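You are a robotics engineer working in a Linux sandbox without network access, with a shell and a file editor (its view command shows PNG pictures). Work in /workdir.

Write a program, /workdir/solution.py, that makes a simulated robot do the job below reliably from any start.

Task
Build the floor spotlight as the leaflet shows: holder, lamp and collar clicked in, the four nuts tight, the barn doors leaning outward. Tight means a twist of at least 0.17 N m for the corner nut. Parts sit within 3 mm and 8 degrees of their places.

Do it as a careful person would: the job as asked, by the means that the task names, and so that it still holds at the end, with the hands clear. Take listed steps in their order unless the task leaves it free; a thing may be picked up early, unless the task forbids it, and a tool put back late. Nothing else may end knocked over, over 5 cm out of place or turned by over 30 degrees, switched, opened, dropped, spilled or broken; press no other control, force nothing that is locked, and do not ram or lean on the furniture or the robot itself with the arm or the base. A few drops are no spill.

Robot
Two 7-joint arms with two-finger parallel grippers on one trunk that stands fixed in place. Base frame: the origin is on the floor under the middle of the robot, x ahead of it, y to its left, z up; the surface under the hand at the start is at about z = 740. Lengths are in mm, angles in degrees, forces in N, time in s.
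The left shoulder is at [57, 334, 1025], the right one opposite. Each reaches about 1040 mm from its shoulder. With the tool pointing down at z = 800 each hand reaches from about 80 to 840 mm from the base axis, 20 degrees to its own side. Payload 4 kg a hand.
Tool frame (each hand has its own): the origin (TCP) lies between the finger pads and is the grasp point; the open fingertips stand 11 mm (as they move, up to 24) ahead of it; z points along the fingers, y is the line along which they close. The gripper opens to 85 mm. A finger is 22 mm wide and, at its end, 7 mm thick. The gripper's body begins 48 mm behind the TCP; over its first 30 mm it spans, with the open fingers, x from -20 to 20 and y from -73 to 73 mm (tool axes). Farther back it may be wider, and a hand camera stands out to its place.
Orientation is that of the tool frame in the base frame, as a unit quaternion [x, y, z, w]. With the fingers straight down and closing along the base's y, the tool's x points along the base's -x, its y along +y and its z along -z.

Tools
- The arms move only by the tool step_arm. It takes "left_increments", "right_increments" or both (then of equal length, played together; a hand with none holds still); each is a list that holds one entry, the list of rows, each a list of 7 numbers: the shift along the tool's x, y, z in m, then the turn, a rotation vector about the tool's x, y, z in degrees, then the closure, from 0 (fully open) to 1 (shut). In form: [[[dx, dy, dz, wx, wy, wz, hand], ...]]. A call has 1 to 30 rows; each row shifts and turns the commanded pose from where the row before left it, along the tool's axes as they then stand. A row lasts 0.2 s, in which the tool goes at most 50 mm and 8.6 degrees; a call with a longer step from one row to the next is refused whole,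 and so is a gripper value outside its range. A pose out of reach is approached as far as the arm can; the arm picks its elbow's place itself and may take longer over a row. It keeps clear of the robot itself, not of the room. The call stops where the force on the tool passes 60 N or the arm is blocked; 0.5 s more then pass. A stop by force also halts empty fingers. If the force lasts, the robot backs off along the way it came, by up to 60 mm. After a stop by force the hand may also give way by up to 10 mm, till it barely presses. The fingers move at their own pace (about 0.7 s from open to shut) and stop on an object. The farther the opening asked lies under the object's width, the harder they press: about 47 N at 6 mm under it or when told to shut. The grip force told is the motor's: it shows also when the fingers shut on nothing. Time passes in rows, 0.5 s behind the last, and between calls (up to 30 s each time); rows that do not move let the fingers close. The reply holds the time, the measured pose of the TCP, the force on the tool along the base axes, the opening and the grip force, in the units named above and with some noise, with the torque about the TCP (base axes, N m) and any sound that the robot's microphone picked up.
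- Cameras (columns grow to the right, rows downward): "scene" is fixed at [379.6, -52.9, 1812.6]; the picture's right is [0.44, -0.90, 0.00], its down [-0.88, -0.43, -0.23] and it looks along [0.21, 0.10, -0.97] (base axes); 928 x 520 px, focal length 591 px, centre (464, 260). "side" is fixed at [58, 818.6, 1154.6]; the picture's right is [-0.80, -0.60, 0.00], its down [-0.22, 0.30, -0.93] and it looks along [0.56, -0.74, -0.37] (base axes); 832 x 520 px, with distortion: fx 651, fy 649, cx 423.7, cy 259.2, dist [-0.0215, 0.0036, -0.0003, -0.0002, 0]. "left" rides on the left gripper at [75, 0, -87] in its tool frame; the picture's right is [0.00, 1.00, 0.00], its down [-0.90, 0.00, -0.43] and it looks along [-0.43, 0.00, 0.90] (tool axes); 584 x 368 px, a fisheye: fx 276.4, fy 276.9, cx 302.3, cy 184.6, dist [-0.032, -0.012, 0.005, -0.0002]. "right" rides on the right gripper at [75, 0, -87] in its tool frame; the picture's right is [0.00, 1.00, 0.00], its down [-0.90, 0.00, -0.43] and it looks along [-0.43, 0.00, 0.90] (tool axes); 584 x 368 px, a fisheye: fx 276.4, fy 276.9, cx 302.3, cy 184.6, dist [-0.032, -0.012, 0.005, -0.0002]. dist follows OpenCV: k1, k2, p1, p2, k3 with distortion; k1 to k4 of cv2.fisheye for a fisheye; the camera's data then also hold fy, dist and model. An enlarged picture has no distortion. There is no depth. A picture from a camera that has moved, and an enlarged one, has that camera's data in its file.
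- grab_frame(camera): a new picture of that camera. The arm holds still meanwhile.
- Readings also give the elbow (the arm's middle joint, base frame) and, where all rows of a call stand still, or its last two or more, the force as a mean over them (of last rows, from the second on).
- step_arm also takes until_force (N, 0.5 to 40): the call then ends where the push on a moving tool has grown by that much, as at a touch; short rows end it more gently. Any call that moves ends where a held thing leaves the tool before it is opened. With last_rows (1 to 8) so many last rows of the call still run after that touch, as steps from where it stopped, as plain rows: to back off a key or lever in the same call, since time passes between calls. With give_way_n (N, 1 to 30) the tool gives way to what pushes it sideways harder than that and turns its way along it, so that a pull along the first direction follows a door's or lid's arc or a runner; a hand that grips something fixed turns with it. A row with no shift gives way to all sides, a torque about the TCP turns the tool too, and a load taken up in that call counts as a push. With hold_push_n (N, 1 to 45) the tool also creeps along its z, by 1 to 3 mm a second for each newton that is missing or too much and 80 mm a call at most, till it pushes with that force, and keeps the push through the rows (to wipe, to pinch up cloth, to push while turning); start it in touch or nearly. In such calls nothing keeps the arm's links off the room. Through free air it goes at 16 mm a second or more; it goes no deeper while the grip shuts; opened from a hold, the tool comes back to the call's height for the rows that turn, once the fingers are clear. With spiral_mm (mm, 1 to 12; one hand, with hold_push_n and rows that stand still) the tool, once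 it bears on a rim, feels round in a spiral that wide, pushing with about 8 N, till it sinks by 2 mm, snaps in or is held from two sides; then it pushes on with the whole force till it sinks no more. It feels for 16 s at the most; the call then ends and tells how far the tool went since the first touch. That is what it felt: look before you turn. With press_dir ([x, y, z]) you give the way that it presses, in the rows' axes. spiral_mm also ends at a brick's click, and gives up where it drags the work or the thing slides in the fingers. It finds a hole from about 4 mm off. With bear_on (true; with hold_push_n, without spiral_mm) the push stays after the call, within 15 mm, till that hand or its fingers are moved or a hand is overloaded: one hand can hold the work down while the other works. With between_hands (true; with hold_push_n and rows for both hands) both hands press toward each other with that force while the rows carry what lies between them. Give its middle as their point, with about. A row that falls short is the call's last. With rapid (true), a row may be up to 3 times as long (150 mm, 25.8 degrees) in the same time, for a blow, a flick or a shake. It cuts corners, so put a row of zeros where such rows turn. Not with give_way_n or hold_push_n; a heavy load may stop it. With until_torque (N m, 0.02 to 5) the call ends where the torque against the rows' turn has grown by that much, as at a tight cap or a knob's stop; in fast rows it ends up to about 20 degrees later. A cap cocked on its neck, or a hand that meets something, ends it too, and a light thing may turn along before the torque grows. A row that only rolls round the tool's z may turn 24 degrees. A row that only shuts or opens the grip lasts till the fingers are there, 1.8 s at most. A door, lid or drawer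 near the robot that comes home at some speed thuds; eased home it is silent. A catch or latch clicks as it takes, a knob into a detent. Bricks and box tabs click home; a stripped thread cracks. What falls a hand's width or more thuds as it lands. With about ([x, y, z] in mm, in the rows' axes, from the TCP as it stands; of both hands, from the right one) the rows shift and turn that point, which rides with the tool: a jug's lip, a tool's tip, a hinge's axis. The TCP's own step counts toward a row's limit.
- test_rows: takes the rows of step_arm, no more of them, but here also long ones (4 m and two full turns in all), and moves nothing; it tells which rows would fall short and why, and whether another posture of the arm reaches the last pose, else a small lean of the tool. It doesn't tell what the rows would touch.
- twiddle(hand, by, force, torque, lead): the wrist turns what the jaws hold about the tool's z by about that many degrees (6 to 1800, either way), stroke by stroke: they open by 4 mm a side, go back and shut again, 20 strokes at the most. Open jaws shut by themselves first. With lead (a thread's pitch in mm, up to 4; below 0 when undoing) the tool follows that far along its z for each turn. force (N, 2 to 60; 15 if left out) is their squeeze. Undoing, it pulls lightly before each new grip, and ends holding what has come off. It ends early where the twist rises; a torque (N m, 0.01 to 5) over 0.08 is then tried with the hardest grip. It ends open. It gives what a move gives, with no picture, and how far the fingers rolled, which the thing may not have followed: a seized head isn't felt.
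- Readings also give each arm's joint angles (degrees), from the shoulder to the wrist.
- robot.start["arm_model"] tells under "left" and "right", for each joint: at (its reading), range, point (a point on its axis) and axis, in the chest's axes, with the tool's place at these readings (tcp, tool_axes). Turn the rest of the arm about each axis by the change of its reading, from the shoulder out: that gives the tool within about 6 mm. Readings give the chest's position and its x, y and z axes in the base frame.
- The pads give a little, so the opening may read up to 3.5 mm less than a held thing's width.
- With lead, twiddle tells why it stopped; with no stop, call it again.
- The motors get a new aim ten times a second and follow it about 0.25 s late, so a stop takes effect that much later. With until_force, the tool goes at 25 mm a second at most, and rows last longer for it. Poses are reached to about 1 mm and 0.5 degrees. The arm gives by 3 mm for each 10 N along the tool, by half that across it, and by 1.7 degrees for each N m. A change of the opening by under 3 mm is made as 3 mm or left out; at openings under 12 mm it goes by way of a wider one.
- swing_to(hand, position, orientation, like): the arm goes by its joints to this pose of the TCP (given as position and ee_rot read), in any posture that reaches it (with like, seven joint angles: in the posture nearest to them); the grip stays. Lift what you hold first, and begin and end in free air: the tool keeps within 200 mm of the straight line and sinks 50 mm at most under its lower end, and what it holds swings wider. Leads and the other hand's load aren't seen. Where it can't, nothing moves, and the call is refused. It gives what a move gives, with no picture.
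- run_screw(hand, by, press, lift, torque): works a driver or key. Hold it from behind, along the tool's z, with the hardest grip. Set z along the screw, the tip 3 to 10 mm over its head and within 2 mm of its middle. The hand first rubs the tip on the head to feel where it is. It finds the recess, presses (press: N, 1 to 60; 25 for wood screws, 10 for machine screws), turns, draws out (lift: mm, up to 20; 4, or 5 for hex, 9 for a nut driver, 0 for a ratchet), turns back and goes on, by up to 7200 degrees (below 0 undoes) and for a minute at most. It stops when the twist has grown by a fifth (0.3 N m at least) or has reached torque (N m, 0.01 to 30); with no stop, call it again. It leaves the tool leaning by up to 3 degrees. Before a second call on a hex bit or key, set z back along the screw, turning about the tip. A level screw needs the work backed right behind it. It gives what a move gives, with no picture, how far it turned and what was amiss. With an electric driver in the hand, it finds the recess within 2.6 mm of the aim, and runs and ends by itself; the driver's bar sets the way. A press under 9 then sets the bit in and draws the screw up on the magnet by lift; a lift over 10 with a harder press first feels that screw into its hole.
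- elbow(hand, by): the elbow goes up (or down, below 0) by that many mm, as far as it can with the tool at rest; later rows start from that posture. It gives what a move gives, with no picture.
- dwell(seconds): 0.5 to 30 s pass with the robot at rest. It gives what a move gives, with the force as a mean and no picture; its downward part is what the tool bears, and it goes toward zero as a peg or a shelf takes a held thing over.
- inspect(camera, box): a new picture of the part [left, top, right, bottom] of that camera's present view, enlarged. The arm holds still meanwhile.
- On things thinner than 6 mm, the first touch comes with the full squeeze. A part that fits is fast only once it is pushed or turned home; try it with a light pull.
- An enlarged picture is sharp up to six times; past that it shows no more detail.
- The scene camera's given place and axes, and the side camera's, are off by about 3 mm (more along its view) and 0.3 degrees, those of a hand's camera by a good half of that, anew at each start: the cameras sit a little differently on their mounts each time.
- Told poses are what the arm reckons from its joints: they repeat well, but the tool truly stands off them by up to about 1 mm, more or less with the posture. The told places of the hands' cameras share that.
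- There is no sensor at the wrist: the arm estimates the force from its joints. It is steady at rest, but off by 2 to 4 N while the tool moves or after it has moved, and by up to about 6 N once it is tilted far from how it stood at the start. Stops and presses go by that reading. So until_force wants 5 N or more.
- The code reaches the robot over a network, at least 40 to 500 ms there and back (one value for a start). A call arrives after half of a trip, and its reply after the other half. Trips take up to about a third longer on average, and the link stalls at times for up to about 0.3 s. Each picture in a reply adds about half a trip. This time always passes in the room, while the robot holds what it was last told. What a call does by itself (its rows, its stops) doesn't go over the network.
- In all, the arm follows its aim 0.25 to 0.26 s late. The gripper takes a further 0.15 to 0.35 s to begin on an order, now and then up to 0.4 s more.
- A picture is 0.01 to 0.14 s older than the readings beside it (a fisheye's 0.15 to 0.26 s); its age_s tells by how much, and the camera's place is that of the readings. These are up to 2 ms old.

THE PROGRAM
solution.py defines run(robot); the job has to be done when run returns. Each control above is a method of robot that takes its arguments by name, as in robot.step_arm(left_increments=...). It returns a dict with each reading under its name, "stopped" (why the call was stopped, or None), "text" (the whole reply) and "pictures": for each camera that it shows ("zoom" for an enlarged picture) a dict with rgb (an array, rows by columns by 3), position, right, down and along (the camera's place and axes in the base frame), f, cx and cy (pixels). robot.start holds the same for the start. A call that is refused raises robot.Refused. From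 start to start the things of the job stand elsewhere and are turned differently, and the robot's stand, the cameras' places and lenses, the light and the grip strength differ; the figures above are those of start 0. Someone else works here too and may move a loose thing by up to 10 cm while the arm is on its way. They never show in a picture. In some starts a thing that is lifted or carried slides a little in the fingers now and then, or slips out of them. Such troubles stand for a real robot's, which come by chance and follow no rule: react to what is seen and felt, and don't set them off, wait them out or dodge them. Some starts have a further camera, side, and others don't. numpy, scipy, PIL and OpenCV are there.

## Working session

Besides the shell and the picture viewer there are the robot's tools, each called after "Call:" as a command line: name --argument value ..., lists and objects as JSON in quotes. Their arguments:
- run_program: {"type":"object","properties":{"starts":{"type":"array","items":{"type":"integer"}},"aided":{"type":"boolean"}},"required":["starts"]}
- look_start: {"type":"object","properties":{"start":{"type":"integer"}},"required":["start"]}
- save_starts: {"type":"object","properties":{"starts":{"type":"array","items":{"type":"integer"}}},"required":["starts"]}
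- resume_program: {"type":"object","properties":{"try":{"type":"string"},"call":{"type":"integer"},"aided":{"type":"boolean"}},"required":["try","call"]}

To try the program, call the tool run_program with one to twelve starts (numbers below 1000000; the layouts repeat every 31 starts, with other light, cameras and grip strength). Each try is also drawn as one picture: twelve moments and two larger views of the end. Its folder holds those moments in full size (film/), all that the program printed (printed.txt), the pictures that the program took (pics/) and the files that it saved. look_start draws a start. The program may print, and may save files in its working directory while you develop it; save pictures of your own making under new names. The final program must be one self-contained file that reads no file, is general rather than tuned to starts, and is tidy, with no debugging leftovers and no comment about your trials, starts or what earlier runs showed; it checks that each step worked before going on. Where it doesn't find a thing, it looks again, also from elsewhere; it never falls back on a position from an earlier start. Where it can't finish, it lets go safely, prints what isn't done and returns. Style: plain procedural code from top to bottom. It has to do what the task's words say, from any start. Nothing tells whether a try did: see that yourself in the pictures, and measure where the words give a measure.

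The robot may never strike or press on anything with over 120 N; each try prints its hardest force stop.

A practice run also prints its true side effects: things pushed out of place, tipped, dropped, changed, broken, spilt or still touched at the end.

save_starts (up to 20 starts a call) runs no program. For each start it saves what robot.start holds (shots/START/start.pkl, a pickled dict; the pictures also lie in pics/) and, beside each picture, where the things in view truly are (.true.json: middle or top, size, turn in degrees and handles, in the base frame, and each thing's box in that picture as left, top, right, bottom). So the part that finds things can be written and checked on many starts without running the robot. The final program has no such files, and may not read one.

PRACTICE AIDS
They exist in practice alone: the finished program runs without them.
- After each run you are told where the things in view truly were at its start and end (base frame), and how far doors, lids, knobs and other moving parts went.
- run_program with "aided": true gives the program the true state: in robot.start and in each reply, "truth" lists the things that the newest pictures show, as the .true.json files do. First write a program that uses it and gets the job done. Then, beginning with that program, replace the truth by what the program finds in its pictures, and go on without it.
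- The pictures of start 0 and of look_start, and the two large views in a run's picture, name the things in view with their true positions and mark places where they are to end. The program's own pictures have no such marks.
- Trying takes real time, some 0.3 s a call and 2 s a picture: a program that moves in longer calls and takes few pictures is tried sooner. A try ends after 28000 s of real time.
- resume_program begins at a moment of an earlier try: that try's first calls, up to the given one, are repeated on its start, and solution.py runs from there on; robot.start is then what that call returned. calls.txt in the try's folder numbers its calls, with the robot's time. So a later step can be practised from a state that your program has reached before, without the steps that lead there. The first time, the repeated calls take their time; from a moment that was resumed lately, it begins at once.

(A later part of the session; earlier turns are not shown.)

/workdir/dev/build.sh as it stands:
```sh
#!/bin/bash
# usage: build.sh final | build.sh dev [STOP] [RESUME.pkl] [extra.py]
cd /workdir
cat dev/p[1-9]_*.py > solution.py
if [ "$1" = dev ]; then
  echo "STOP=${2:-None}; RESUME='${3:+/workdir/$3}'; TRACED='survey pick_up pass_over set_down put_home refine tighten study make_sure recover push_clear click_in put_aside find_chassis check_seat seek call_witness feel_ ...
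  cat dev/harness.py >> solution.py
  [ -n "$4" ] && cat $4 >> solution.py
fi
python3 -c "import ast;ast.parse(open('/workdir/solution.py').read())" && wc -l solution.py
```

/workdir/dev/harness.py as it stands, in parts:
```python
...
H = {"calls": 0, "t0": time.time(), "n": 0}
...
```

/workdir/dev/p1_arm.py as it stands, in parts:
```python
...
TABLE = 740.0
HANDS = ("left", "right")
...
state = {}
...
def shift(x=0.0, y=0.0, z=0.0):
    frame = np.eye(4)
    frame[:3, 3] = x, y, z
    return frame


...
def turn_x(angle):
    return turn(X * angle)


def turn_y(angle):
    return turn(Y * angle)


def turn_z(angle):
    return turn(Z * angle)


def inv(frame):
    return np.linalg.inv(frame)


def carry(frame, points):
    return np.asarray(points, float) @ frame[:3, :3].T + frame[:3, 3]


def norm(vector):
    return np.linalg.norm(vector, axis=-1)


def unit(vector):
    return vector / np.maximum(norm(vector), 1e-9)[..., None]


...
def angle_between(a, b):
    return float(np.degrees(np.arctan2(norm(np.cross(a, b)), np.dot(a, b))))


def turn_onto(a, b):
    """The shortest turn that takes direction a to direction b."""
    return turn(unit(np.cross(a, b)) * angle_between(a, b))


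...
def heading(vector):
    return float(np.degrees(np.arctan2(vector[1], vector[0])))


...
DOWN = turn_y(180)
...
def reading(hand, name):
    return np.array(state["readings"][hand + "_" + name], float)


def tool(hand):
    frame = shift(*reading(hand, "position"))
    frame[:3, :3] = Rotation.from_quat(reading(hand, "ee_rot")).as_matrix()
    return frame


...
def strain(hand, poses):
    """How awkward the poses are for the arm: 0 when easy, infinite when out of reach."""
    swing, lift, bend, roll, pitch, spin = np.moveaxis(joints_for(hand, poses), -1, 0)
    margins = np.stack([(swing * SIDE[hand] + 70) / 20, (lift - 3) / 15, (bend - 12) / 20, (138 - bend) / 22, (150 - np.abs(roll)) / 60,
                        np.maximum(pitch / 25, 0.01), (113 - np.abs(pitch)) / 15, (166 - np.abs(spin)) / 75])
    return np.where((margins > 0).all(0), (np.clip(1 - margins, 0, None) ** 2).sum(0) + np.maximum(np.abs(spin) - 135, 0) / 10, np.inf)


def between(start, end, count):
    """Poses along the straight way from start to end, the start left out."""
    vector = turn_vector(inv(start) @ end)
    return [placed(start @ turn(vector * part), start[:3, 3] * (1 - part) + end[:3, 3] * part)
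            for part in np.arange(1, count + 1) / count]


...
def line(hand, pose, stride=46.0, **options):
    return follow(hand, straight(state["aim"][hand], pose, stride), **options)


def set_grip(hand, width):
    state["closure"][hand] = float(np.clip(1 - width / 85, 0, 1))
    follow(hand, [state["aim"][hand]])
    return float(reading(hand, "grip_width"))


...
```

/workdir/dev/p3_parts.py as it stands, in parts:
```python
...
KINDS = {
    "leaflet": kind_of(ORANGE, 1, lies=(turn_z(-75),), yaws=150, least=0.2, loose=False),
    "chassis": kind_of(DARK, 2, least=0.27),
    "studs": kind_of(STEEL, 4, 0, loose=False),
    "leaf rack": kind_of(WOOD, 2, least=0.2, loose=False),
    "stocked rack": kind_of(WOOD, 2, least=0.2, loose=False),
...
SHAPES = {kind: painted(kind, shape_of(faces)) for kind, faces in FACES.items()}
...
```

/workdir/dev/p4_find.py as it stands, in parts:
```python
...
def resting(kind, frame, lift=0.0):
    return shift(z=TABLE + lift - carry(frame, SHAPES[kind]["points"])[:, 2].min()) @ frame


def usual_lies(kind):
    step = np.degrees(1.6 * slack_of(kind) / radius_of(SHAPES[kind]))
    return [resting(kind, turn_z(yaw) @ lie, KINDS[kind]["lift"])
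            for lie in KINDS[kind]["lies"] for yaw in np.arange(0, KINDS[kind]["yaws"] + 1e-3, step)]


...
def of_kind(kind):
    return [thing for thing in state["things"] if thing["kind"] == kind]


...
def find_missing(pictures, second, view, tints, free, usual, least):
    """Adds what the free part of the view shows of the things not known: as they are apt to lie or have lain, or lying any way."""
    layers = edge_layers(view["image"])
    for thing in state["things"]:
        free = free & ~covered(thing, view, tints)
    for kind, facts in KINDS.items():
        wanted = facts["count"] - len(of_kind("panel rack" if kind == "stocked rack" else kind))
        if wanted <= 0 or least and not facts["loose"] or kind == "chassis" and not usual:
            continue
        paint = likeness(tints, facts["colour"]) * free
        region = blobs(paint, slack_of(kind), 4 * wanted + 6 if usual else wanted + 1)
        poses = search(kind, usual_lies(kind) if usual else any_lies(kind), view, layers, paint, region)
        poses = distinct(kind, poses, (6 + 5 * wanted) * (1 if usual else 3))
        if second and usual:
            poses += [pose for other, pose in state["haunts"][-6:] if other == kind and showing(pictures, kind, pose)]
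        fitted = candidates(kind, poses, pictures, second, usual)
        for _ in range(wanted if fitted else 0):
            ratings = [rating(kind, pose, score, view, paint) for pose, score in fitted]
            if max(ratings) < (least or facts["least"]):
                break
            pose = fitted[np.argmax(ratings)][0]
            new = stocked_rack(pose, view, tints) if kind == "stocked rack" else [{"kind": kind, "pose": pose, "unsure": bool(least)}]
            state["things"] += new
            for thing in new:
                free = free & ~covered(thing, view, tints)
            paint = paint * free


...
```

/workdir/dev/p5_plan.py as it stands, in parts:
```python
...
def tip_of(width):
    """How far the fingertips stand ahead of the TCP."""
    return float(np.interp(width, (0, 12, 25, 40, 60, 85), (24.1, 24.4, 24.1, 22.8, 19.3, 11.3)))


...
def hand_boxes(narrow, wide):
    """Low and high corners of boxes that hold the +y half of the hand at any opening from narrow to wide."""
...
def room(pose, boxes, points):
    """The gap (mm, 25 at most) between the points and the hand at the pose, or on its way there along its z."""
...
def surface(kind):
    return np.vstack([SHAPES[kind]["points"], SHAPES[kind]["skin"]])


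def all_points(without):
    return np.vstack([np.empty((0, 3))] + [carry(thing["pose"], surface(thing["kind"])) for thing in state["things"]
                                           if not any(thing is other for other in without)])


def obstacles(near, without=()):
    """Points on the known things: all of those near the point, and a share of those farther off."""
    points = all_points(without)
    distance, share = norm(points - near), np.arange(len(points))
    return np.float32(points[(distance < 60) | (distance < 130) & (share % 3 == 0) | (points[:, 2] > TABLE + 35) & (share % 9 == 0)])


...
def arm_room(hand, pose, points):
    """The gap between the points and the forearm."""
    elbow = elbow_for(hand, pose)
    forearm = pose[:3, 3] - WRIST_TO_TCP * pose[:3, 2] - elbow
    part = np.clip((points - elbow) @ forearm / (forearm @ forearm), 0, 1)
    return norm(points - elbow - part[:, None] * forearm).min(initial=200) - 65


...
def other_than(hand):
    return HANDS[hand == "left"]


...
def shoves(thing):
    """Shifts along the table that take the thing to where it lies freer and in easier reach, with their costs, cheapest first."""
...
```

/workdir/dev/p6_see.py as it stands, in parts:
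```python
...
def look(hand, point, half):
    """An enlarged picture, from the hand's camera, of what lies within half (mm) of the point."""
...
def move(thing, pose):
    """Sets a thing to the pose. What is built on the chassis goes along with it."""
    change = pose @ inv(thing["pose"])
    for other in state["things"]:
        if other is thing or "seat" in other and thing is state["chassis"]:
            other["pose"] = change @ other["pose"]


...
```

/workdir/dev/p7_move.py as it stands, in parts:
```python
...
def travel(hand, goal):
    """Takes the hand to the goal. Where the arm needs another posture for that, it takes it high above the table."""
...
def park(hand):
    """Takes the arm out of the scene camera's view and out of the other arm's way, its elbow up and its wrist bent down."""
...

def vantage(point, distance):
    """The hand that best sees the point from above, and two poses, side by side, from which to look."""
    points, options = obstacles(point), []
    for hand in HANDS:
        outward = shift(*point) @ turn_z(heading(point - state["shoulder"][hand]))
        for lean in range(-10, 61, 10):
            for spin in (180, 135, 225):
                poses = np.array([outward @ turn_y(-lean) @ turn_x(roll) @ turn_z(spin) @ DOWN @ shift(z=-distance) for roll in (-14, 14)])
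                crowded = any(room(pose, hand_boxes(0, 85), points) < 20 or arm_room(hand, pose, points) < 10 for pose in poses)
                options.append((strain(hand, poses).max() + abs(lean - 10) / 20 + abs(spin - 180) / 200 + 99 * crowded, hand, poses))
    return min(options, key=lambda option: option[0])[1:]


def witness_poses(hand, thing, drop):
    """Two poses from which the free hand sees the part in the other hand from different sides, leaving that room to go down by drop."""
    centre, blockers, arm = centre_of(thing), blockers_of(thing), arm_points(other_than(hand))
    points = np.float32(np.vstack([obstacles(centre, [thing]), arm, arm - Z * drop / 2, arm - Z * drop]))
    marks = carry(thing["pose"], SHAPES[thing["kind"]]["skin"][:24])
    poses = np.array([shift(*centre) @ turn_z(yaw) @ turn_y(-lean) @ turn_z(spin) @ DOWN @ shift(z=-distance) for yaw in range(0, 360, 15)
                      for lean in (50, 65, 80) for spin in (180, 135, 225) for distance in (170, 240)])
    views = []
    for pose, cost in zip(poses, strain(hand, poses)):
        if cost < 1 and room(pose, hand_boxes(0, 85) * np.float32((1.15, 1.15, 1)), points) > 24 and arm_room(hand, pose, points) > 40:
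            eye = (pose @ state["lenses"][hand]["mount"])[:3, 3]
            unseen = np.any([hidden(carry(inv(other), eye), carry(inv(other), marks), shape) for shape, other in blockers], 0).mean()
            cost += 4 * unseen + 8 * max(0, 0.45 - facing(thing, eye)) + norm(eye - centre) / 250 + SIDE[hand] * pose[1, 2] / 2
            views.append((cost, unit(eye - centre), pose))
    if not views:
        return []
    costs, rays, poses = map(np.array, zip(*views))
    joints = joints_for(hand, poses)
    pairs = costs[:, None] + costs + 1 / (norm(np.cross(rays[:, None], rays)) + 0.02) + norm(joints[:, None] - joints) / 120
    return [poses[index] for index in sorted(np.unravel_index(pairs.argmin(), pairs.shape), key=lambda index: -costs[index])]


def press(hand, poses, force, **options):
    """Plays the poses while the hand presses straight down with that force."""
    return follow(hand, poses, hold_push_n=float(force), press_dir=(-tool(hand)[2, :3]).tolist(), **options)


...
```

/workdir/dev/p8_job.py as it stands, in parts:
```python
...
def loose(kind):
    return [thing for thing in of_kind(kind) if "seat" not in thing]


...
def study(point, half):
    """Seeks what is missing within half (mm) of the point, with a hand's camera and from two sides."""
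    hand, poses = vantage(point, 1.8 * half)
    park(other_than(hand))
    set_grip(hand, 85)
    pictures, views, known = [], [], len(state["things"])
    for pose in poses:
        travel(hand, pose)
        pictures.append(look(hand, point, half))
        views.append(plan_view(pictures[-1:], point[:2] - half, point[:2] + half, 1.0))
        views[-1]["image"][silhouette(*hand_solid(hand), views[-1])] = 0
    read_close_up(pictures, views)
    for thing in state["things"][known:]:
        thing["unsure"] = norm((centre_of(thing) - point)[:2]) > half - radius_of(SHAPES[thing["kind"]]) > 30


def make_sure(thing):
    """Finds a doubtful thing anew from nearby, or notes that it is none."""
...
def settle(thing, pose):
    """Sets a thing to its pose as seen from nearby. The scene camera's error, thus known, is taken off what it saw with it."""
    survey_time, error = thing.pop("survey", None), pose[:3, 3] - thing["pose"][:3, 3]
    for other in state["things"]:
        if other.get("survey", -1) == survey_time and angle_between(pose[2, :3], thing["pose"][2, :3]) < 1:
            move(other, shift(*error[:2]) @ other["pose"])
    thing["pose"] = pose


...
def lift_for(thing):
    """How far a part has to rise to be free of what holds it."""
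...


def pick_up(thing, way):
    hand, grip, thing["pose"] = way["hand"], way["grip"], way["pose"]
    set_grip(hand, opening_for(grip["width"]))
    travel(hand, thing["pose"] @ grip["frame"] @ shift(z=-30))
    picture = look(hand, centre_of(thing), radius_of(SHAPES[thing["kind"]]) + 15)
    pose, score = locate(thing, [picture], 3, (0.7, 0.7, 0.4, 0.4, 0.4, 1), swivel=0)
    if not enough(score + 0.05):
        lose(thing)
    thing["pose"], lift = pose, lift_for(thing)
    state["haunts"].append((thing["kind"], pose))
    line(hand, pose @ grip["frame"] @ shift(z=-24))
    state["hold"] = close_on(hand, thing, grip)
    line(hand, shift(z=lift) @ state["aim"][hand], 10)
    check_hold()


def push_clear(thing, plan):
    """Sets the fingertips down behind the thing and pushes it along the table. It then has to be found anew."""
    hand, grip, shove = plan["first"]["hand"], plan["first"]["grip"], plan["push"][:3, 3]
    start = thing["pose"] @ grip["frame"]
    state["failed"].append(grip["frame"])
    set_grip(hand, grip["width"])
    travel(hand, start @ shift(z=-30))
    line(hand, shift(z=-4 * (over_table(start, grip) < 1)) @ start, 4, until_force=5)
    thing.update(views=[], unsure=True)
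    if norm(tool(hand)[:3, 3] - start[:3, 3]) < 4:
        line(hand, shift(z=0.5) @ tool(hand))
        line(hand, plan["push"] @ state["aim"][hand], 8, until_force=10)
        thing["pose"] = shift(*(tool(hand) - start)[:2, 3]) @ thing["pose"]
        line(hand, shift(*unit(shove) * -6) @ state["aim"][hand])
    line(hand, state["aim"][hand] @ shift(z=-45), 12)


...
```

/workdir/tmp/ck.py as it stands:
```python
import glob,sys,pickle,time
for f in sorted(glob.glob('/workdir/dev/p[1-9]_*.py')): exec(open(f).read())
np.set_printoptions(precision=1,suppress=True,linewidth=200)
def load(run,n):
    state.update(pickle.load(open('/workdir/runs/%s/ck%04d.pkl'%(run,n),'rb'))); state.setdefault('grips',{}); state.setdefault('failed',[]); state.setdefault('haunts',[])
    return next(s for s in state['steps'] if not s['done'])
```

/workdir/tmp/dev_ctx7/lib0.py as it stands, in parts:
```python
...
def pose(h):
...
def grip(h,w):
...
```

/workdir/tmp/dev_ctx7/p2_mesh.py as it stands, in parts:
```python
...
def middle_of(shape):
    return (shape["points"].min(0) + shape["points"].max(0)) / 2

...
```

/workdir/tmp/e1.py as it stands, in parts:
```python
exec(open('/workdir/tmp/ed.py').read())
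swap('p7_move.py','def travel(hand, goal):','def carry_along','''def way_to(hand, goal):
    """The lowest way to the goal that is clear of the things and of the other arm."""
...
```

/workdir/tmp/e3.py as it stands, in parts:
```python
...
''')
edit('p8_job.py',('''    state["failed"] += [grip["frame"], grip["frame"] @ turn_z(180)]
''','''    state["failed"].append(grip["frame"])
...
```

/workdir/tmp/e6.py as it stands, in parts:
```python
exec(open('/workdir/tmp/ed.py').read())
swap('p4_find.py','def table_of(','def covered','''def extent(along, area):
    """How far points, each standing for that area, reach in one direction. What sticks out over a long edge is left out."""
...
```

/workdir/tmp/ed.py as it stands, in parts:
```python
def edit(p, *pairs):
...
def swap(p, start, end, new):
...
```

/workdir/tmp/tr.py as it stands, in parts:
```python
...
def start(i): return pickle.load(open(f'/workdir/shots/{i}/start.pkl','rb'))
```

View /workdir/tmp/m.png

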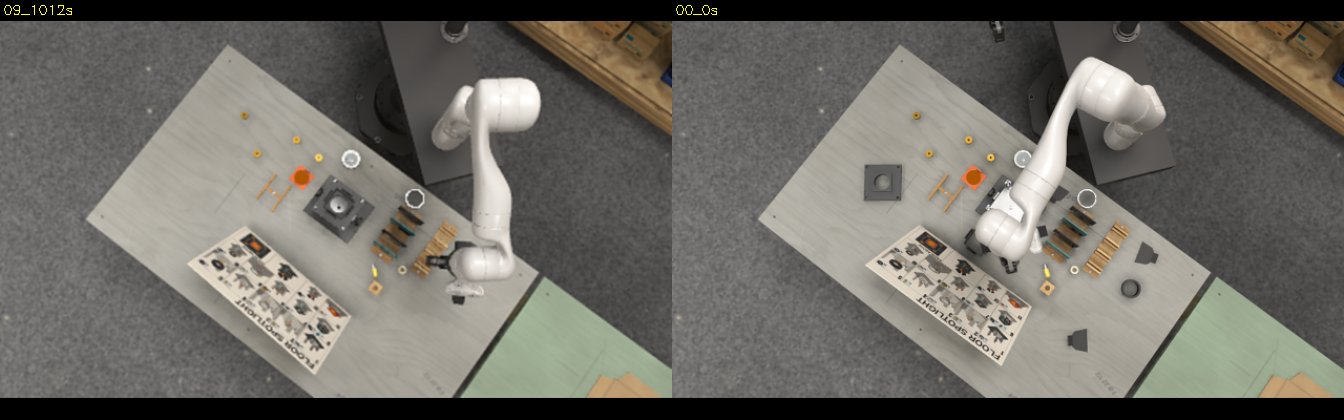

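```bash
cd /workdir; export OMP_NUM_THREADS=1 OPENBLAS_NUM_THREADS=1; ls runs/031_start16/ck04*; grep -n "leaflet" dev/p3_parts.py | cut -c1-260; python3 - <<'E'
exec(open('tmp/ck.py').read())
import json
load('031_start16',407)
for t in of_kind('leaflet'):
    p=carry(t['pose'],SHAPES['leaflet']['points']); print(t['pose'][:3,3],heading(t['pose'][:3,0]),p.min(0),p.max(0), len(surface('leaflet')))
    top=p[p[:,2]>p[:,2].max()-3]; print(top[top[:,1].argmax()],top[top[:,1].argmin()])
j=json.load(open('shots/16/pics/000_scene.true.json'))
for x in (j if isinstance(j,list) else j.get('things',j)):
    if 'eaflet' in x['name']: print(x)
print(state['table'])
low, high = state["table"].min(0), state["table"].max(0); print(low,high)
for x in np.arange(low[0] + 130, high[0], 200):
    h,ps=vantage(np.array([x,high[1]-130,TABLE]),270); print(x,high[1]-130,h,ps[:,:3,3], [room(p,hand_boxes(0,85),np.float32(all_points([]))) for p in ps])
E
```

```text
runs/031_start16/ck0407.pkl
runs/031_start16/ck0454.pkl
runs/031_start16/ck0485.pkl
runs/031_start16/ck0495.pkl
52:    "leaflet": moved(turn_y(28.2), box(0, 4, -208, 208, 0, 316) + box(-0.5, 0, -190, -106, 11, 83)),
96:    "leaflet": kind_of(ORANGE, 1, lies=(turn_z(-75),), yaws=150, least=0.2, loose=False),
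128:    if kind == "leaflet":
145:# The steps of the leaflet, each with its part's seat on the chassis.
[582.1 616.4 741. ] 40.73898987466544 [446.7 459.1 735.2] [ 835.1  868.1 1024.4] 4288
[ 563.6  868.1 1021.7] [ 665.1  745.7 1021.4]
[[1097.5  230.5]
 [ 667.  -123.5]
 [ 661.  -128. ]
 [ 647.5 -132.5]
 [ -50.   223. ]
 [ -50.   833.5]
 [ -41.   841. ]
 [  -6.5  869.5]
 [ 242.5 1073.5]
 [ 250.  1079.5]
 [ 254.5 1082.5]
 [ 259.  1082.5]
 [ 296.5 1073.5]
 [ 431.5 1040.5]
 [ 640.   989.5]
 [ 643.   988. ]
 [ 644.5  986.5]
 [ 862.   722.5]
 [1097.5  436. ]]
[ -50.  -132.5] [1097.5 1082.5]
80.0 952.5 left [[ 13.3 909.1 998. ]
 [143.8 904.9 998. ]] [25.0, 25.0]
280.0 952.5 left [[203.3 931.4 998. ]
 [326.4 887.8 998. ]] [25.0, 25.0]
480.0 952.5 left [[375.7 914.8 986.2]
 [484.  841.7 986.2]] [25.0, 22.210159301757812]
680.0 952.5 left [[541.3 905.8 966.9]
 [633.8 813.6 966.9]] [-14.963754653930664, -21.76500129699707]
880.0 952.5 left [[706.4 902.7 940.7]
 [785.4 798.7 940.7]] [-11.994178771972656, -14.208053588867188]
1080.0 952.5 left [[852.3 890.1 871. ]
 [920.3 778.6 871. ]] [-37.236778259277344, -37.49547576904297]
```

```bash
cd /workdir; cp -r dev tmp/dev_ctx8; cat tmp/cases.txt | head -30; cat tmp/g3.py tmp/g7.py tmp/g1.py; sed -n 72,100p dev/p3_parts.py | cut -c1-200
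```

```text
0 lamp:lR8/w15/g16/c8 ring:lR30/w56/g7/c6 leaf:lH8/w30/g25/c8 leaf:lH8/w30/g12/c8 leaf:rH8/w30/g6/c9 leaf:lH8/w30/g19/c8 26
1 lamp:lR11/w44/g7/c10 ring:lR30/w56/g17/c6 leaf:lH8/w30/g25/c8 leaf:lH8/w30/g15/c9 leaf:lH20/w30/g18/c10 leaf:lH35/w32/g25/c18 36
2 lamp:lR0/w15/g25/c8 leaf:lH8/w30/g13/c9 leaf:lH0/w30/g4/c9 leaf:lH7/w30/g2/c10 leaf:lH20/w30/g3/c11 24
3 lamp:lR4/w19/g3/c15 leaf:lR8/w30/g25/c13 leaf:lR8/w30/g15/c13 leaf:lH0/w30/g25/c9 leaf:lH20/w30/g2/c11 34
4 lamp:lR0/w15/g16/c8 leaf:lH8/w30/g25/c8 leaf:lH8/w30/g25/c9 leaf:rH8/w30/g4/c9 leaf:lR30/w30/g1/c17 29
5 hold:lR30/w24/g25/c6 lamp:lR0/w15/g25/c9 ring:lR60/w56/g25/c9 louv:lD30/w3/g8/c5 leaf:rH8/w30/g25/c11 leaf:lH0/w30/g25/c9 leaf:NOPICK[597 362 752]t66 leaf:NOPICK[707 369 742]t73 20
6 lamp:lR0/w15/g25/c8 leaf:lH8/w30/g25/c8 leaf:lH20/w30/g4/c9 leaf:lH20/w30/g25/c10 leaf:lH20/w30/g7/c11 25
7 lamp:lD58/w16/g15/c8 leaf:lH8/w30/g25/c8 leaf:lH8/w30/g24/c10 leaf:lH18/w30/g23/c9 leaf:lH0/w30/g25/c8 25
8 lamp:lR24/w44/g2/c11 leaf:lH8/w30/g17/c9 leaf:rH0/w30/g9/c10 leaf:lH8/w30/g10/c9 leaf:lH8/w30/g25/c8 27
9 lamp:lR8/w15/g8/c9 leaf:lH8/w30/g25/c8 leaf:lH12/w30/g14/c9 leaf:rH20/w30/g11/c11 leaf:NONE[470 483 759]t65 33
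10 lamp:lR15/w43/g20/c10 leaf:lH8/w30/g25/c8 leaf:rH0/w30/g22/c10 leaf:lH20/w30/g25/c11 leaf:lR17/w30/g1/c16 32
11 lamp:lR0/w15/g14/c9 leaf:lH8/w30/g25/c8 leaf:lH8/w30/g25/c9 leaf:lH0/w30/g19/c9 leaf:lH20/w31/g23/c13 28
12 lamp:rR0/w15/g18/c9 filt:rR8/w58/g25/c6 leaf:lH8/w30/g25/c8 leaf:lH8/w30/g15/c9 leaf:rH4/w30/g24/c10 leaf:lH25/w30/g2/c10 27
13 lamp:lR0/w15/g15/c9 leaf:lH8/w30/g25/c8 leaf:lH8/w30/g25/c8 leaf:lH8/w30/g22/c11 leaf:lR20/w30/g25/c14 28
14 lamp:lR10/w43/g6/c10 leaf:lH8/w30/g24/c8 leaf:lH8/w30/g4/c9 leaf:lH9/w30/g3/c10 leaf:lR20/w30/g25/c14 30
15 lamp:lR20/w40/g4/c12 leaf:lH8/w30/g24/c8 leaf:lH8/w30/g15/c9 leaf:lH0/w30/g25/c9 leaf:rH0/w30/g25/c9 31
16 lamp:lR20/w15/g6/c9 ring:rH37/w56/g25/c9 leaf:lR8/w30/g25/c13 leaf:lR2/w30/g25/c13 leaf:lH0/w30/g12/c9 leaf:NOPICK[298 453 744]t114 27
17 lamp:lR0/w15/g12/c9 leaf:rH7/w30/g15/c9 leaf:lH8/w30/g25/c8 leaf:lR20/w30/g25/c14 25
18 hold:lR30/w24/g19/c6 lamp:lR0/w15/g25/c8 ring:lR45/w56/g25/c7 leaf:lH8/w30/g25/c8 leaf:lH8/w30/g25/c9 leaf:lH0/w30/g9/c10 leaf:rH20/w30/g5/c11 29
19 hold:lR30/w24/g8/c6 lamp:lR43/w43/g19/c10 leaf:rH8/w30/g14/c8 leaf:lH8/w30/g25/c8 leaf:rH35/w30/g17/c12 leaf:lH20/w31/g3/c12 30
20 lamp:rD58/w16/g14/c8 leaf:lH8/w30/g25/c8 leaf:lH8/w30/g16/c9 leaf:rH11/w30/g8/c9 leaf:NOPICK[604 179 744]t81 22
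21 hold:lR30/w24/g25/c6 lamp:lH17/w13/g25/c9 leaf:lH8/w30/g20/c9 leaf:rH20/w31/g8/c15 leaf:lH8/w30/g25/c9 leaf:lR39/w30/g13/c15 30
22 lamp:lR0/w15/g25/c8 filt:NOPICK[ 787 -113  752]t0 leaf:lH8/w30/g25/c8 leaf:lH17/w30/g5/c12 leaf:rR35/w31/g1/c21 leaf:NOPICK[639 211 758]t66 32
23 lamp:lR5/w43/g6/c9 leaf:lH8/w30/g16/c8 leaf:rH8/w30/g25/c8 leaf:lH35/w30/g25/c9 leaf:NOPICK[540 233 753]t52 24
24 lamp:lR0/w15/g17/c8 leaf:lH58/w30/g2/c11 leaf:lR20/w30/g25/c13 leaf:NOPICK[952 253 744]t114 leaf:NOPICK[669 291 745]t114 25
25 lamp:lR35/w15/g8/c10 leaf:lH8/w30/g25/c8 leaf:rH16/w30/g24/c9 leaf:lH48/w30/g6/c11 leaf:rH20/w30/g25/c11 27
26 lamp:lR0/w15/g25/c8 leaf:lH8/w30/g25/c8 leaf:lH22/w30/g10/c9 leaf:lH18/w30/g14/c10 leaf:lR20/w30/g25/c14 24
27 lamp:lR8/w15/g18/c8 leaf:lH8/w30/g25/c8 leaf:lH8/w30/g25/c8 leaf:lR9/w30/g11/c14 leaf:lR20/w30/g3/c15 29
28 lamp:lR10/w43/g15/c10 leaf:lH8/w30/g25/c8 leaf:lH8/w30/g25/c8 leaf:lH8/w30/g25/c9 leaf:lH8/w30/g22/c8 25
29 lamp:rD60/w15/g6/c7 leaf:lH8/w30/g20/c8 leaf:lH8/w30/g25/c9 leaf:rH8/w30/g11/c8 leaf:lH35/w30/g25/c10 22
import sys; argv=sys.argv[1:]; __name__='x'
exec(open('/workdir/tmp/g1.py').read())
def top(c,half=130,px=300,extra=(),label=''):
    im=np.full((px,px,3),90,np.uint8); s=px/2/half
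    P=lambda p:np.int32(np.stack([px/2-(p[...,1]-c[1])*s,px/2-(p[...,0]-c[0])*s],-1).round())
    cv2.fillPoly(im,[P(state['table'])],(225,225,225))
    tris=[]
    for t in state['things']:
        sh=SHAPES[t['kind']]; T=carry(t['pose'],sh['triangles']); n=sh['facing']@t['pose'][:3,:3].T
        col=np.array((60,130,190) if not KINDS[t['kind']]['loose'] else (0,220,240) if t['kind']=='lamp' else (200,120,90) if t['kind']=='leaf' else (120,120,120))
        tris+=[(a[:,2].mean(),a,col*(0.55+0.3*b[2]+0.25*b[0])+min(a[:,2].mean()-740,30)*1.5) for a,b in zip(T,n) if b[2]>0]
    for z,a,col in sorted(tris,key=lambda x:x[0]): cv2.fillConvexPoly(im,P(a),col.clip(0,255).tolist())
    for k,pose,col in extra:
        for u in P(carry(pose,SHAPES[k]['points'])): cv2.circle(im,tuple(map(int,u)),0,col)
    for h in HANDS:
        d=state['shoulder'][h][:2]-c[:2]; cv2.line(im,tuple(map(int,P(c[:2]+unit(d)*90))),tuple(map(int,P(c[:2]+unit(d)*130))),(0,0,255),1)
    cv2.putText(im,label+' '+' '.join('%d'%norm(state['shoulder'][h][:2]-c[:2]) for h in HANDS),(3,14),0,.5,(0,0,200),1)
    cv2.rectangle(im,(0,0),(px-1,px-1),(0,0,0)); return im
def sheet(ims,cols=4):
    ims=ims+[ims[0]*0]*(-len(ims)%cols); cv2.imwrite('/workdir/tmp/m.png',np.vstack([np.hstack(ims[i:i+cols]) for i in range(0,len(ims),cols)]))
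import re
def cases():
    for l in open('/workdir/tmp/cases.txt'):
        i=int(l.split()[0])
        for k,w,c in re.findall(r'(lamp|leaf):(NOPICK|NONE)\[([^\]]*)\]',l):
            c=np.array(c.split(),float); upto(i,2 if k=='lamp' else 16)
            t=min(loose(k),key=lambda t:norm(centre_of(t)-c))
            if k=='leaf':
                for n,o in enumerate([o for o in loose(k) if o is not t][:3]): seat(STEPS[16+n],o)
            yield i,w,t,STEPS[2 if k=='lamp' else 19]
if argv==['draw']: sheet([top(centre_of(t),label='%d %s'%(i,w)) for i,w,t,step in cases()])
import sys; sys.argv=sys.argv[:1]
exec(open('/workdir/tmp/g3.py').read())
SHAPES['pads']=pads_at(24); ims=[]
def allcases():
    yield from cases()
    upto(22,15); yield 22,'filter',loose('filter')[0],STEPS[15]
    for i in (3,8): upto(i,2); yield i,'lamp',loose('lamp')[0],STEPS[2]
for i,w,t,step in allcases():
    t0=time.time(); p=push_for(t); extra=[]
    if 'push' in p:
        s=t['pose']@p['first']['grip']['frame']; SHAPES['pads']=pads_at(p['first']['grip']['width'])
        extra=[('pads',s,(0,0,255)),('pads',p['push']@s,(0,160,0)),(t['kind'],p['push']@t['pose'],(255,0,0))]
        print(i,'%.1f'%p['cost'],p['first']['hand'],'lean %.0f'%angle_between(s[:3,2],-Z),'h %.1f'%over_table(s,p['first']['grip']),p['push'][:2,3].round(),'best shove %.1f'%shoves(t)[0][0],'%.1fs'%(time.time()-t0))
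    else: print(i,'none')
    ims.append(top(centre_of(t),170,extra=extra,label='%d'%i))
sheet(ims)
import glob,sys
for f in sorted(glob.glob('/workdir/dev/p[1-9]_*.py'))+['/workdir/dev/dbg.py']: exec(open(f).read())
state['grips']={}; state['shoulder']={h:np.array([60,330*SIDE[h],1024.8]) for h in HANDS}; state['hold']=None
def setup(i):
    _,state['things'],_,state['table']=pickle.load(open(f'/workdir/tmp/s{i}.pkl','rb'))
    state['failed']=[]; state['haunts']=[]
    state['chassis']=of_kind('chassis')[0]; state['chassis']['seat']=np.eye(4); state['things'].append({'kind':'studs','pose':state['chassis']['pose'],'seat':np.eye(4)})
def desc(r):
    f=r['first']; t=angle_between((f['pose']@f['grip']['frame'])[:3,2],-Z)
    return '%s%s%.0f/w%.0f/g%.0f/c%.0f'%(f['hand'][0],'D' if 'last' in r else 'R' if 'down' in r else 'H',t,f['grip']['width'],f['gap'],r['cost'])
def why(step,t):
    k=step['kind']
    if not ways_to_seat(step,grips_of(k),[t]): return 'NOSEAT'
    return 'NONE' if ways_to_hold(k,[t['pose']@l for l in likes(k)],grips_of(k),[t],40) else 'NOPICK'
def seat(step,t): t.update(pose=seat_of(step),seat=step['seat'])
def upto(i,n):
    setup(i)
    for step in STEPS[:n]:
        if loose(step['kind']): seat(step,loose(step['kind'])[0])
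def cached_grips():
    key=hash(open('/workdir/dev/p5_plan.py').read().split('def likes')[0]) if 0 else open('/workdir/dev/p5_plan.py').read().split('def likes')[0]
    try:
        k,g=pickle.load(open('/workdir/tmp/grips.pkl','rb')); assert k==key; state['grips']=g
    except Exception:
        t0=time.time()
        for k in PINCHES: grips_of(k)
        print({k:len(v) for k,v in state['grips'].items()},time.time()-t0); pickle.dump((key,state['grips']),open('/workdir/tmp/grips.pkl','wb'))
cached_grips()
if __name__=='__main__':
  for i in map(int,sys.argv[1:]):
    setup(i); out=[]; t0=time.time()
    for step in STEPS:
        k=step['kind']
        if not loose(k): continue
        r,t=plan_for(step)
        if t is None:
            t=loose(k)[0]; out.append(k[:4]+':'+why(step,t)+str(centre_of(t).round().astype(int))+'t%.0f'%angle_between(t['pose'][:3,2],Z))
        elif 'last' not in r or r['cost']>4.5: out.append(k[:4]+':'+desc(r))
        seat(step,t)
    print(i,' '.join(out),int(time.time()-t0),flush=True)
    "leaf": leaf_faces(),
}

# Ranges of brightness, of red over blue and of red over green, as logarithms measured against the table.
GLARE = [((0.18, 2), (-0.1, 1), (-0.05, 0.15))]
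DARK = [((-3, -0.35), (-0.15, 0.06), (-0.08, 0.06))]
WOOD = [((-1.5, 0.3), (0.3, 1.4), (0.1, 0.4))]
BRASS = [((-1.4, 0.5), (0.25, 3), (0.0, 0.4))] + GLARE
ORANGE = [((-1.5, 0.4), (0.5, 4), (0.38, 1.2))]
YELLOW = [((-0.5, 0.6), (0.25, 2), (-0.05, 0.14))]
TEAL = [((-2.5, 0.3), (-2, -0.25), (-2, -0.2))]
GLASS = [((-0.1, 0.6), (-0.2, -0.06), (-0.1, 0))] + GLARE
CREAM = [((-0.3, 0.6), (0.1, 0.35), (0, 0.1))] + GLARE
STEEL = [((-0.8, -0.25), (-0.1, 0.02), (-0.05, 0.03))] + GLARE
BARE = [((-0.15, 0.15), (-0.04, 0.04), (-0.04, 0.04))]


def kind_of(colour, fold, count=1, lies=(np.eye(4),), yaws=None, lift=0.0, least=0.4, loose=True):
    """fold: how many like sides the thing has about its z, 0 for a round thing; lies: how it is apt to lie."""
    return {"colour": colour, "fold": fold or 1, "round": not fold, "count": count, "lies": lies, "lift": lift,
            "yaws": yaws or (360 / fold if fold else 0), "least": least, "loose": loose}


KINDS = {
    "leaflet": kind_of(ORANGE, 1, lies=(turn_z(-75),), yaws=150, least=0.2, loose=False),
    "chassis": kind_of(DARK, 2, least=0.27),
    "studs": kind_of(STEEL, 4, 0, loose=False),
    "leaf rack": kind_of(WOOD, 2, least=0.2, loose=False),
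    "stocked rack": kind_of(WOOD, 2, least=0.2, loose=False),
```

```bash
cd /workdir; python3 - <<'E'
exec(open('tmp/ed.py').read())
edit('p4_find.py',
('''def usual_lies(kind):''','''def laid_flat(kind, pose):
    """The pose, set exactly on the table if the thing is seen to lie flat on it."""
    middle = shift(*middle_of(SHAPES[kind]))
    for lie in KINDS[kind]["lies"]:
        flat = pose @ middle @ turn_onto(lie[2, :3], pose[2, :3]) @ inv(middle)
        if angle_between(lie[2, :3], pose[2, :3]) < 3 and -4 < (flat - resting(kind, flat))[2, 3] < 2:
            return resting(kind, flat)
    return pose


def usual_lies(kind):'''),
('''pose = fitted[np.argmax(ratings)][0]''','''pose = laid_flat(kind, fitted[np.argmax(ratings)][0])'''))
edit('p8_job.py',
('''            move(other, shift(*error[:2]) @ other["pose"])
    thing["pose"] = pose
''','''            move(other, shift(*error[:2]) @ other["pose"])
    thing["pose"] = laid_flat(thing["kind"], pose)
'''),
('''    hand, poses = vantage(point, 1.8 * half)
    park''','''    cost, hand, poses = vantage(point, 1.8 * half)
    if cost == np.inf:
        return
    park'''),
('''    thing["pose"], lift = pose, lift_for(thing)
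    state["haunts"].append((thing["kind"], pose))
    line(hand, pose @ grip["frame"] @ shift(z=-24))''','''    thing["pose"], lift = laid_flat(thing["kind"], pose), lift_for(thing)
    state["haunts"].append((thing["kind"], thing["pose"]))
    line(hand, thing["pose"] @ grip["frame"] @ shift(z=-24))'''),
('''    if norm(tool(hand)[:3, 3] - start[:3, 3]) < 4:
        line(hand, shift(z=0.5) @ tool(hand))''','''    if tool(hand)[2, 3] < start[2, 3] + 4:
        line(hand, shift(z=0.5) @ (tool(hand) if tool(hand)[2, 3] > start[2, 3] - 2 else start))'''))
swap('p7_move.py','def vantage(','def witness_poses(','''def vantage(point, distance):
    """What it costs to see the point from above, the best hand for that, and two poses, side by side, from which to look."""
    points, best = obstacles(point), (np.inf, None, None)
    for hand in HANDS:
        outward = shift(*point) @ turn_z(heading(point - state["shoulder"][hand]))
        for lean in range(-10, 61, 10):
            for spin, nearness in ((180, 1), (135, 1), (225, 1), (180, 0.7), (180, 1.4)):
                poses = np.array([outward @ turn_y(-lean) @ turn_x(roll) @ turn_z(spin) @ DOWN @ shift(z=-distance / nearness) for roll in (-14, 14)])
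                cost = strain(hand, poses).max() + abs(lean - 10) / 20 + abs(spin - 180) / 200 + 5 * abs(nearness - 1)
                if cost < best[0] and all(room(pose, hand_boxes(0, 85), points) > 20 and arm_room(hand, pose, points) > 10 for pose in poses):
                    best = cost, hand, poses
    return best


''')
E
cat > tmp/x_f.py <<'E'
def build():
    for t in list(loose("leaf")):
        try: make_sure(t)
        except Trouble as e: print(e)
    for t in list(loose("leaf")):
        body = carry(t["pose"], surface("leaf")); c = carry(t["pose"], SHAPES["leaf"]["skin"].mean(0))
        best = (np.inf,)
        for cost, shove in shoves(t)[:12]:
            shove = shove * min(1, 80 / norm(shove)) if norm(shove) > 50 else unit(shove) * 50
            pts = obstacles(c, [t])
            for yaw in range(0, 360, 30):
                p = shift(c[0], c[1], 0) @ turn_z(yaw)
                l = carry(inv(p), body); top = l[(np.abs(l[:, 0]) < 11) & (np.abs(l[:, 1]) < 14), 2].max()
                s = p @ shift(z=top) @ DOWN @ shift(z=-tip_of(12))
                for hand in HANDS:
                    k = cost + strain(hand, np.array([s, shift(*shove) @ s])).max() + (top - 740) / 5
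                    if k < best[0] and all(room(shift(*shove * f) @ s, hand_boxes(12, 12), pts) > 1.5 for f in np.linspace(0, 1, 6)): best = k, hand, s, shove
        if best[0] == np.inf: print("no drag", c.round()); continue
        k, hand, s, shove = best
        try:
            park(other_than(hand)); set_grip(hand, 12); travel(hand, shift(z=30) @ s)
            def tr():
                look(hand, c, 60); x = min([x for x in H["truth"] if "leaf" in x["name"] and "rack" not in x["name"]], key=lambda x: norm(np.array(x["centre"]) - c - shove / 2)); return np.array(x["centre"]), x["tilt"], x["yaw"]
            a = tr()
            line(hand, shift(z=-8) @ s, 4, until_force=5)
            r = press(hand, between(state["aim"][hand], shift(*shove) @ state["aim"][hand], int(norm(shove) / 4)), 9)
            F = reading(hand, "ft_force"); line(hand, shift(z=30) @ state["aim"][hand], 10)
            b = tr(); print("drag", a[0], "t", a[1], b[1], "asked", shove[:2].round(), "got", (b[0] - a[0]).round(), "yaw", b[2] - a[2], "F", F)
        except Trouble as e: print(e)
    raise KeyboardInterrupt
E
dev/build.sh dev "" "" tmp/x_f.py
```

```text
2404 solution.py
```

Call:
run_program --starts '[23,20,5,9]' --aided true

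```text
start 23: the program ran to its end; ended at 112 s after 78 calls; force stops 0; side effects: none; picture: runs/033_start23/film.png
truly, at the start (base frame, mm): spotlight chassis middle [564.0, -5.0, 806.0], turned 58.0 degrees; reflector middle [865.0, 213.0, 755.0], turned 111.0 degrees; spill ring middle [549.0, 461.0, 750.0], turned -179.0 degrees; louvred panel middle [522.0, 166.0, 786.0], turned -98.0 degrees; plain panel middle [565.0, 164.0, 786.0], turned -98.0 degrees; louvred panel middle [607.0, 158.0, 786.0], turned -98.0 degrees; plain panel middle [648.0, 152.0, 786.0], turned -98.0 degrees; lens mount middle [692.0, -212.0, 754.0], turned 91.0 degrees; stepped lens middle [514.0, -465.0, 749.0], turned 65.0 degrees; amber filter middle [734.0, -99.0, 752.0], turned -168.0 degrees; barn door leaf middle [443.0, 61.0, 744.0], turned 79.0 degrees; barn door leaf middle [539.0, 234.0, 753.0], turned 161.0 degrees; barn door leaf middle [844.0, 387.0, 744.0], turned 150.0 degrees; barn door leaf middle [746.0, 86.0, 744.0], turned 91.0 degrees; lamp holder middle [454.0, 154.0, 752.0], turned 65.0 degrees; lamp capsule middle [717.0, 166.0, 748.0], turned 155.0 degrees
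truly, at the end (base frame, mm): spotlight chassis middle [564.0, -5.0, 806.0], turned 58.0 degrees; reflector middle [865.0, 213.0, 755.0], turned 111.0 degrees; spill ring middle [549.0, 461.0, 750.0], turned -179.0 degrees; louvred panel middle [522.0, 166.0, 786.0], turned -98.0 degrees; plain panel middle [565.0, 164.0, 786.0], turned -98.0 degrees; louvred panel middle [607.0, 158.0, 786.0], turned -98.0 degrees; plain panel middle [648.0, 152.0, 786.0], turned -98.0 degrees; lens mount middle [692.0, -212.0, 754.0], turned 91.0 degrees; stepped lens middle [514.0, -465.0, 749.0], turned 65.0 degrees; amber filter middle [734.0, -99.0, 752.0], turned -168.0 degrees; barn door leaf middle [483.0, 84.0, 744.0], turned 79.0 degrees; barn door leaf middle [539.0, 234.0, 753.0], turned 161.0 degrees; barn door leaf middle [844.0, 387.0, 744.0], turned 150.0 degrees; barn door leaf middle [746.0, 86.0, 744.0], turned 91.0 degrees; lamp holder middle [454.0, 154.0, 752.0], turned 65.0 degrees; lamp capsule middle [717.0, 166.0, 748.0], turned 155.0 degrees
no drag [748.  84. 742.]
drag [443.  61. 744.] t 114 114 asked [43. 25.] got [40. 23.  0.] yaw 0.0 F [-4.1 -2.3  9.8]
no drag [847. 387. 742.]
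no drag [541. 233. 755.]
calls 78 sim 112 real 110 cpu 15 steps 0

start 20: the program ran to its end; ended at 160 s after 106 calls; force stops 0; side effects: none; picture: runs/033_start20/film.png
truly, at the start (base frame, mm): spotlight chassis middle [615.0, -92.0, 806.0], turned 152.0 degrees; reflector middle [844.0, 291.0, 755.0], turned 70.0 degrees; spill ring middle [632.0, 408.0, 750.0], turned -25.0 degrees; louvred panel middle [468.0, 122.0, 786.0], turned -98.0 degrees; plain panel middle [510.0, 116.0, 786.0], turned -98.0 degrees; louvred panel middle [551.0, 110.0, 786.0], turned -98.0 degrees; plain panel middle [593.0, 104.0, 786.0], turned -98.0 degrees; lens mount middle [532.0, -302.0, 753.0], turned 162.0 degrees; stepped lens middle [412.0, -68.0, 749.0], turned 120.0 degrees; amber filter middle [383.0, -165.0, 752.0], turned 78.0 degrees; barn door leaf middle [530.0, 355.0, 744.0], turned 25.0 degrees; barn door leaf middle [457.0, 18.0, 744.0], turned -39.0 degrees; barn door leaf middle [670.0, 88.0, 749.0], turned 105.0 degrees; barn door leaf middle [603.0, 179.0, 745.0], turned 156.0 degrees; lamp holder middle [679.0, 313.0, 752.0], turned -19.0 degrees; lamp capsule middle [776.0, 108.0, 747.0], turned -14.0 degrees
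truly, at the end (base frame, mm): spotlight chassis middle [615.0, -92.0, 806.0], turned 152.0 degrees; reflector middle [844.0, 291.0, 755.0], turned 70.0 degrees; spill ring middle [632.0, 408.0, 750.0], turned -25.0 degrees; louvred panel middle [468.0, 122.0, 786.0], turned -98.0 degrees; plain panel middle [510.0, 116.0, 786.0], turned -98.0 degrees; louvred panel middle [551.0, 110.0, 786.0], turned -98.0 degrees; plain panel middle [593.0, 104.0, 786.0], turned -98.0 degrees; lens mount middle [532.0, -302.0, 753.0], turned 162.0 degrees; stepped lens middle [412.0, -68.0, 749.0], turned 120.0 degrees; amber filter middle [383.0, -165.0, 752.0], turned 78.0 degrees; barn door leaf middle [531.0, 403.0, 744.0], turned 25.0 degrees; barn door leaf middle [500.0, -6.0, 744.0], turned -39.0 degrees; barn door leaf middle [678.0, 37.0, 744.0], turned 102.0 degrees; barn door leaf middle [652.0, 170.0, 742.0], turned 151.0 degrees; lamp holder middle [679.0, 313.0, 752.0], turned -19.0 degrees; lamp capsule middle [776.0, 108.0, 747.0], turned -14.0 degrees
drag [457.  18. 744.] t 114 114 asked [ 43. -25.] got [ 43. -24.   0.] yaw 0.0 F [-1.9  1.3  8.5]
drag [530. 355. 744.] t 114 114 asked [ 0. 50.] got [ 1. 48.  0.] yaw 0.0 F [ 1.  -3.7  8.9]
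drag [603. 179. 745.] t 79 73 asked [49. -9.] got [49. -9. -3.] yaw -5.0 F [-3.7  0.9  9.2]
drag [670.  88. 749.] t 104 114 asked [ 10. -55.] got [  8. -51.  -5.] yaw -3.0 F [0.9 4.5 8.1]
calls 106 sim 160 real 155 cpu 16 steps 0

start 5: the program ran to its end; ended at 162 s after 107 calls; force stops 0; side effects: none; picture: runs/033_start5/film.png
truly, at the start (base frame, mm): spotlight chassis middle [709.0, 21.0, 806.0], turned -82.0 degrees; reflector middle [777.0, 330.0, 755.0], turned -168.0 degrees; spill ring middle [1016.0, 340.0, 750.0], turned -137.0 degrees; louvred panel middle [584.0, 202.0, 786.0], turned -90.0 degrees; plain panel middle [626.0, 202.0, 786.0], turned -90.0 degrees; louvred panel middle [668.0, 201.0, 786.0], turned -90.0 degrees; plain panel middle [710.0, 201.0, 786.0], turned -90.0 degrees; lens mount middle [785.0, -265.0, 751.0], turned 106.0 degrees; stepped lens middle [677.0, -148.0, 749.0], turned 177.0 degrees; amber filter middle [585.0, -120.0, 752.0], turned 180.0 degrees; barn door leaf middle [599.0, 363.0, 752.0], turned 103.0 degrees; barn door leaf middle [532.0, 235.0, 747.0], turned 97.0 degrees; barn door leaf middle [755.0, 474.0, 744.0], turned 1.0 degrees; barn door leaf middle [708.0, 369.0, 743.0], turned -72.0 degrees; lamp holder middle [884.0, 141.0, 752.0], turned 9.0 degrees; lamp capsule middle [633.0, 438.0, 747.0], turned 155.0 degrees
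truly, at the end (base frame, mm): spotlight chassis middle [709.0, 21.0, 806.0], turned -82.0 degrees; reflector middle [777.0, 330.0, 755.0], turned -168.0 degrees; spill ring middle [1016.0, 340.0, 750.0], turned -137.0 degrees; louvred panel middle [584.0, 202.0, 786.0], turned -90.0 degrees; plain panel middle [626.0, 202.0, 786.0], turned -90.0 degrees; louvred panel middle [668.0, 201.0, 786.0], turned -90.0 degrees; plain panel middle [710.0, 201.0, 786.0], turned -90.0 degrees; lens mount middle [785.0, -265.0, 751.0], turned 106.0 degrees; stepped lens middle [677.0, -148.0, 749.0], turned 177.0 degrees; amber filter middle [585.0, -120.0, 752.0], turned 180.0 degrees; barn door leaf middle [590.0, 428.0, 742.0], turned 96.0 degrees; barn door leaf middle [556.0, 270.0, 747.0], turned 71.0 degrees; barn door leaf middle [695.0, 525.0, 744.0], turned 0.0 degrees; barn door leaf middle [690.0, 415.0, 742.0], turned -71.0 degrees; lamp holder middle [884.0, 141.0, 752.0], turned 9.0 degrees; lamp capsule middle [633.0, 438.0, 747.0], turned 155.0 degrees
drag [755. 474. 744.] t 114 114 asked [-61.  51.] got [-60.  51.   0.] yaw -1.0 F [ 2.8 -3.   7.9]
drag [532. 235. 747.] t 106 111 asked [25. 43.] got [24. 35.  0.] yaw -26.0 F [-3.6 -3.1  7.7]
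drag [599. 363. 752.] t 67 73 asked [-14.  79.] got [ -9.  65. -10.] yaw -7.0 F [ 0.  -3.1  8.1]
drag [708. 369. 743.] t 73 73 asked [-17.  47.] got [-18.  46.  -1.] yaw 1.0 F [ 3.  -2.6  8.3]
calls 107 sim 162 real 156 cpu 18 steps 0

start 9: the program ran to its end; ended at 140 s after 95 calls; force stops 0; side effects: none; picture: runs/033_start9/film.png
truly, at the start (base frame, mm): spotlight chassis middle [572.0, 193.0, 806.0], turned 105.0 degrees; reflector middle [618.0, 589.0, 755.0], turned 7.0 degrees; spill ring middle [527.0, 584.0, 750.0], turned -51.0 degrees; louvred panel middle [427.0, 342.0, 786.0], turned -84.0 degrees; plain panel middle [469.0, 346.0, 786.0], turned -84.0 degrees; louvred panel middle [511.0, 350.0, 786.0], turned -84.0 degrees; plain panel middle [552.0, 354.0, 786.0], turned -84.0 degrees; lens mount middle [689.0, -35.0, 753.0], turned 147.0 degrees; stepped lens middle [386.0, 201.0, 749.0], turned 16.0 degrees; amber filter middle [458.0, -10.0, 752.0], turned 34.0 degrees; barn door leaf middle [399.0, 493.0, 755.0], turned -175.0 degrees; barn door leaf middle [431.0, 593.0, 744.0], turned 84.0 degrees; barn door leaf middle [329.0, 380.0, 744.0], turned 2.0 degrees; barn door leaf middle [470.0, 483.0, 759.0], turned -87.0 degrees; lamp holder middle [583.0, 445.0, 752.0], turned -60.0 degrees; lamp capsule middle [447.0, 244.0, 747.0], turned -149.0 degrees
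truly, at the end (base frame, mm): spotlight chassis middle [572.0, 193.0, 806.0], turned 105.0 degrees; reflector middle [618.0, 589.0, 755.0], turned 7.0 degrees; spill ring middle [527.0, 584.0, 750.0], turned -51.0 degrees; louvred panel middle [427.0, 342.0, 786.0], turned -84.0 degrees; plain panel middle [469.0, 346.0, 786.0], turned -84.0 degrees; louvred panel middle [511.0, 350.0, 786.0], turned -84.0 degrees; plain panel middle [552.0, 354.0, 786.0], turned -84.0 degrees; lens mount middle [689.0, -35.0, 753.0], turned 147.0 degrees; stepped lens middle [386.0, 201.0, 749.0], turned 16.0 degrees; amber filter middle [458.0, -10.0, 752.0], turned 34.0 degrees; barn door leaf middle [393.0, 531.0, 742.0], turned -174.0 degrees; barn door leaf middle [425.0, 641.0, 744.0], turned 84.0 degrees; barn door leaf middle [329.0, 380.0, 744.0], turned 2.0 degrees; barn door leaf middle [456.0, 532.0, 742.0], turned -85.0 degrees; lamp holder middle [583.0, 445.0, 752.0], turned -60.0 degrees; lamp capsule middle [447.0, 244.0, 747.0], turned -149.0 degrees
drag [431. 593. 744.] t 114 114 asked [-9. 49.] got [-6. 48.  0.] yaw 0.0 F [ 0.5 -2.  10.6]
drag [470. 483. 759.] t 67 73 asked [-22.  60.] got [-16.  47. -17.] yaw 3.0 F [-0.1 -4.5  9.6]
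drag [399. 493. 755.] t 44 73 asked [-9. 49.] got [ -6.  38. -13.] yaw 1.0 F [ 0.6 -2.8 10.7]
no drag [328. 378. 742.]
calls 95 sim 139 real 136 cpu 17 steps 0
```

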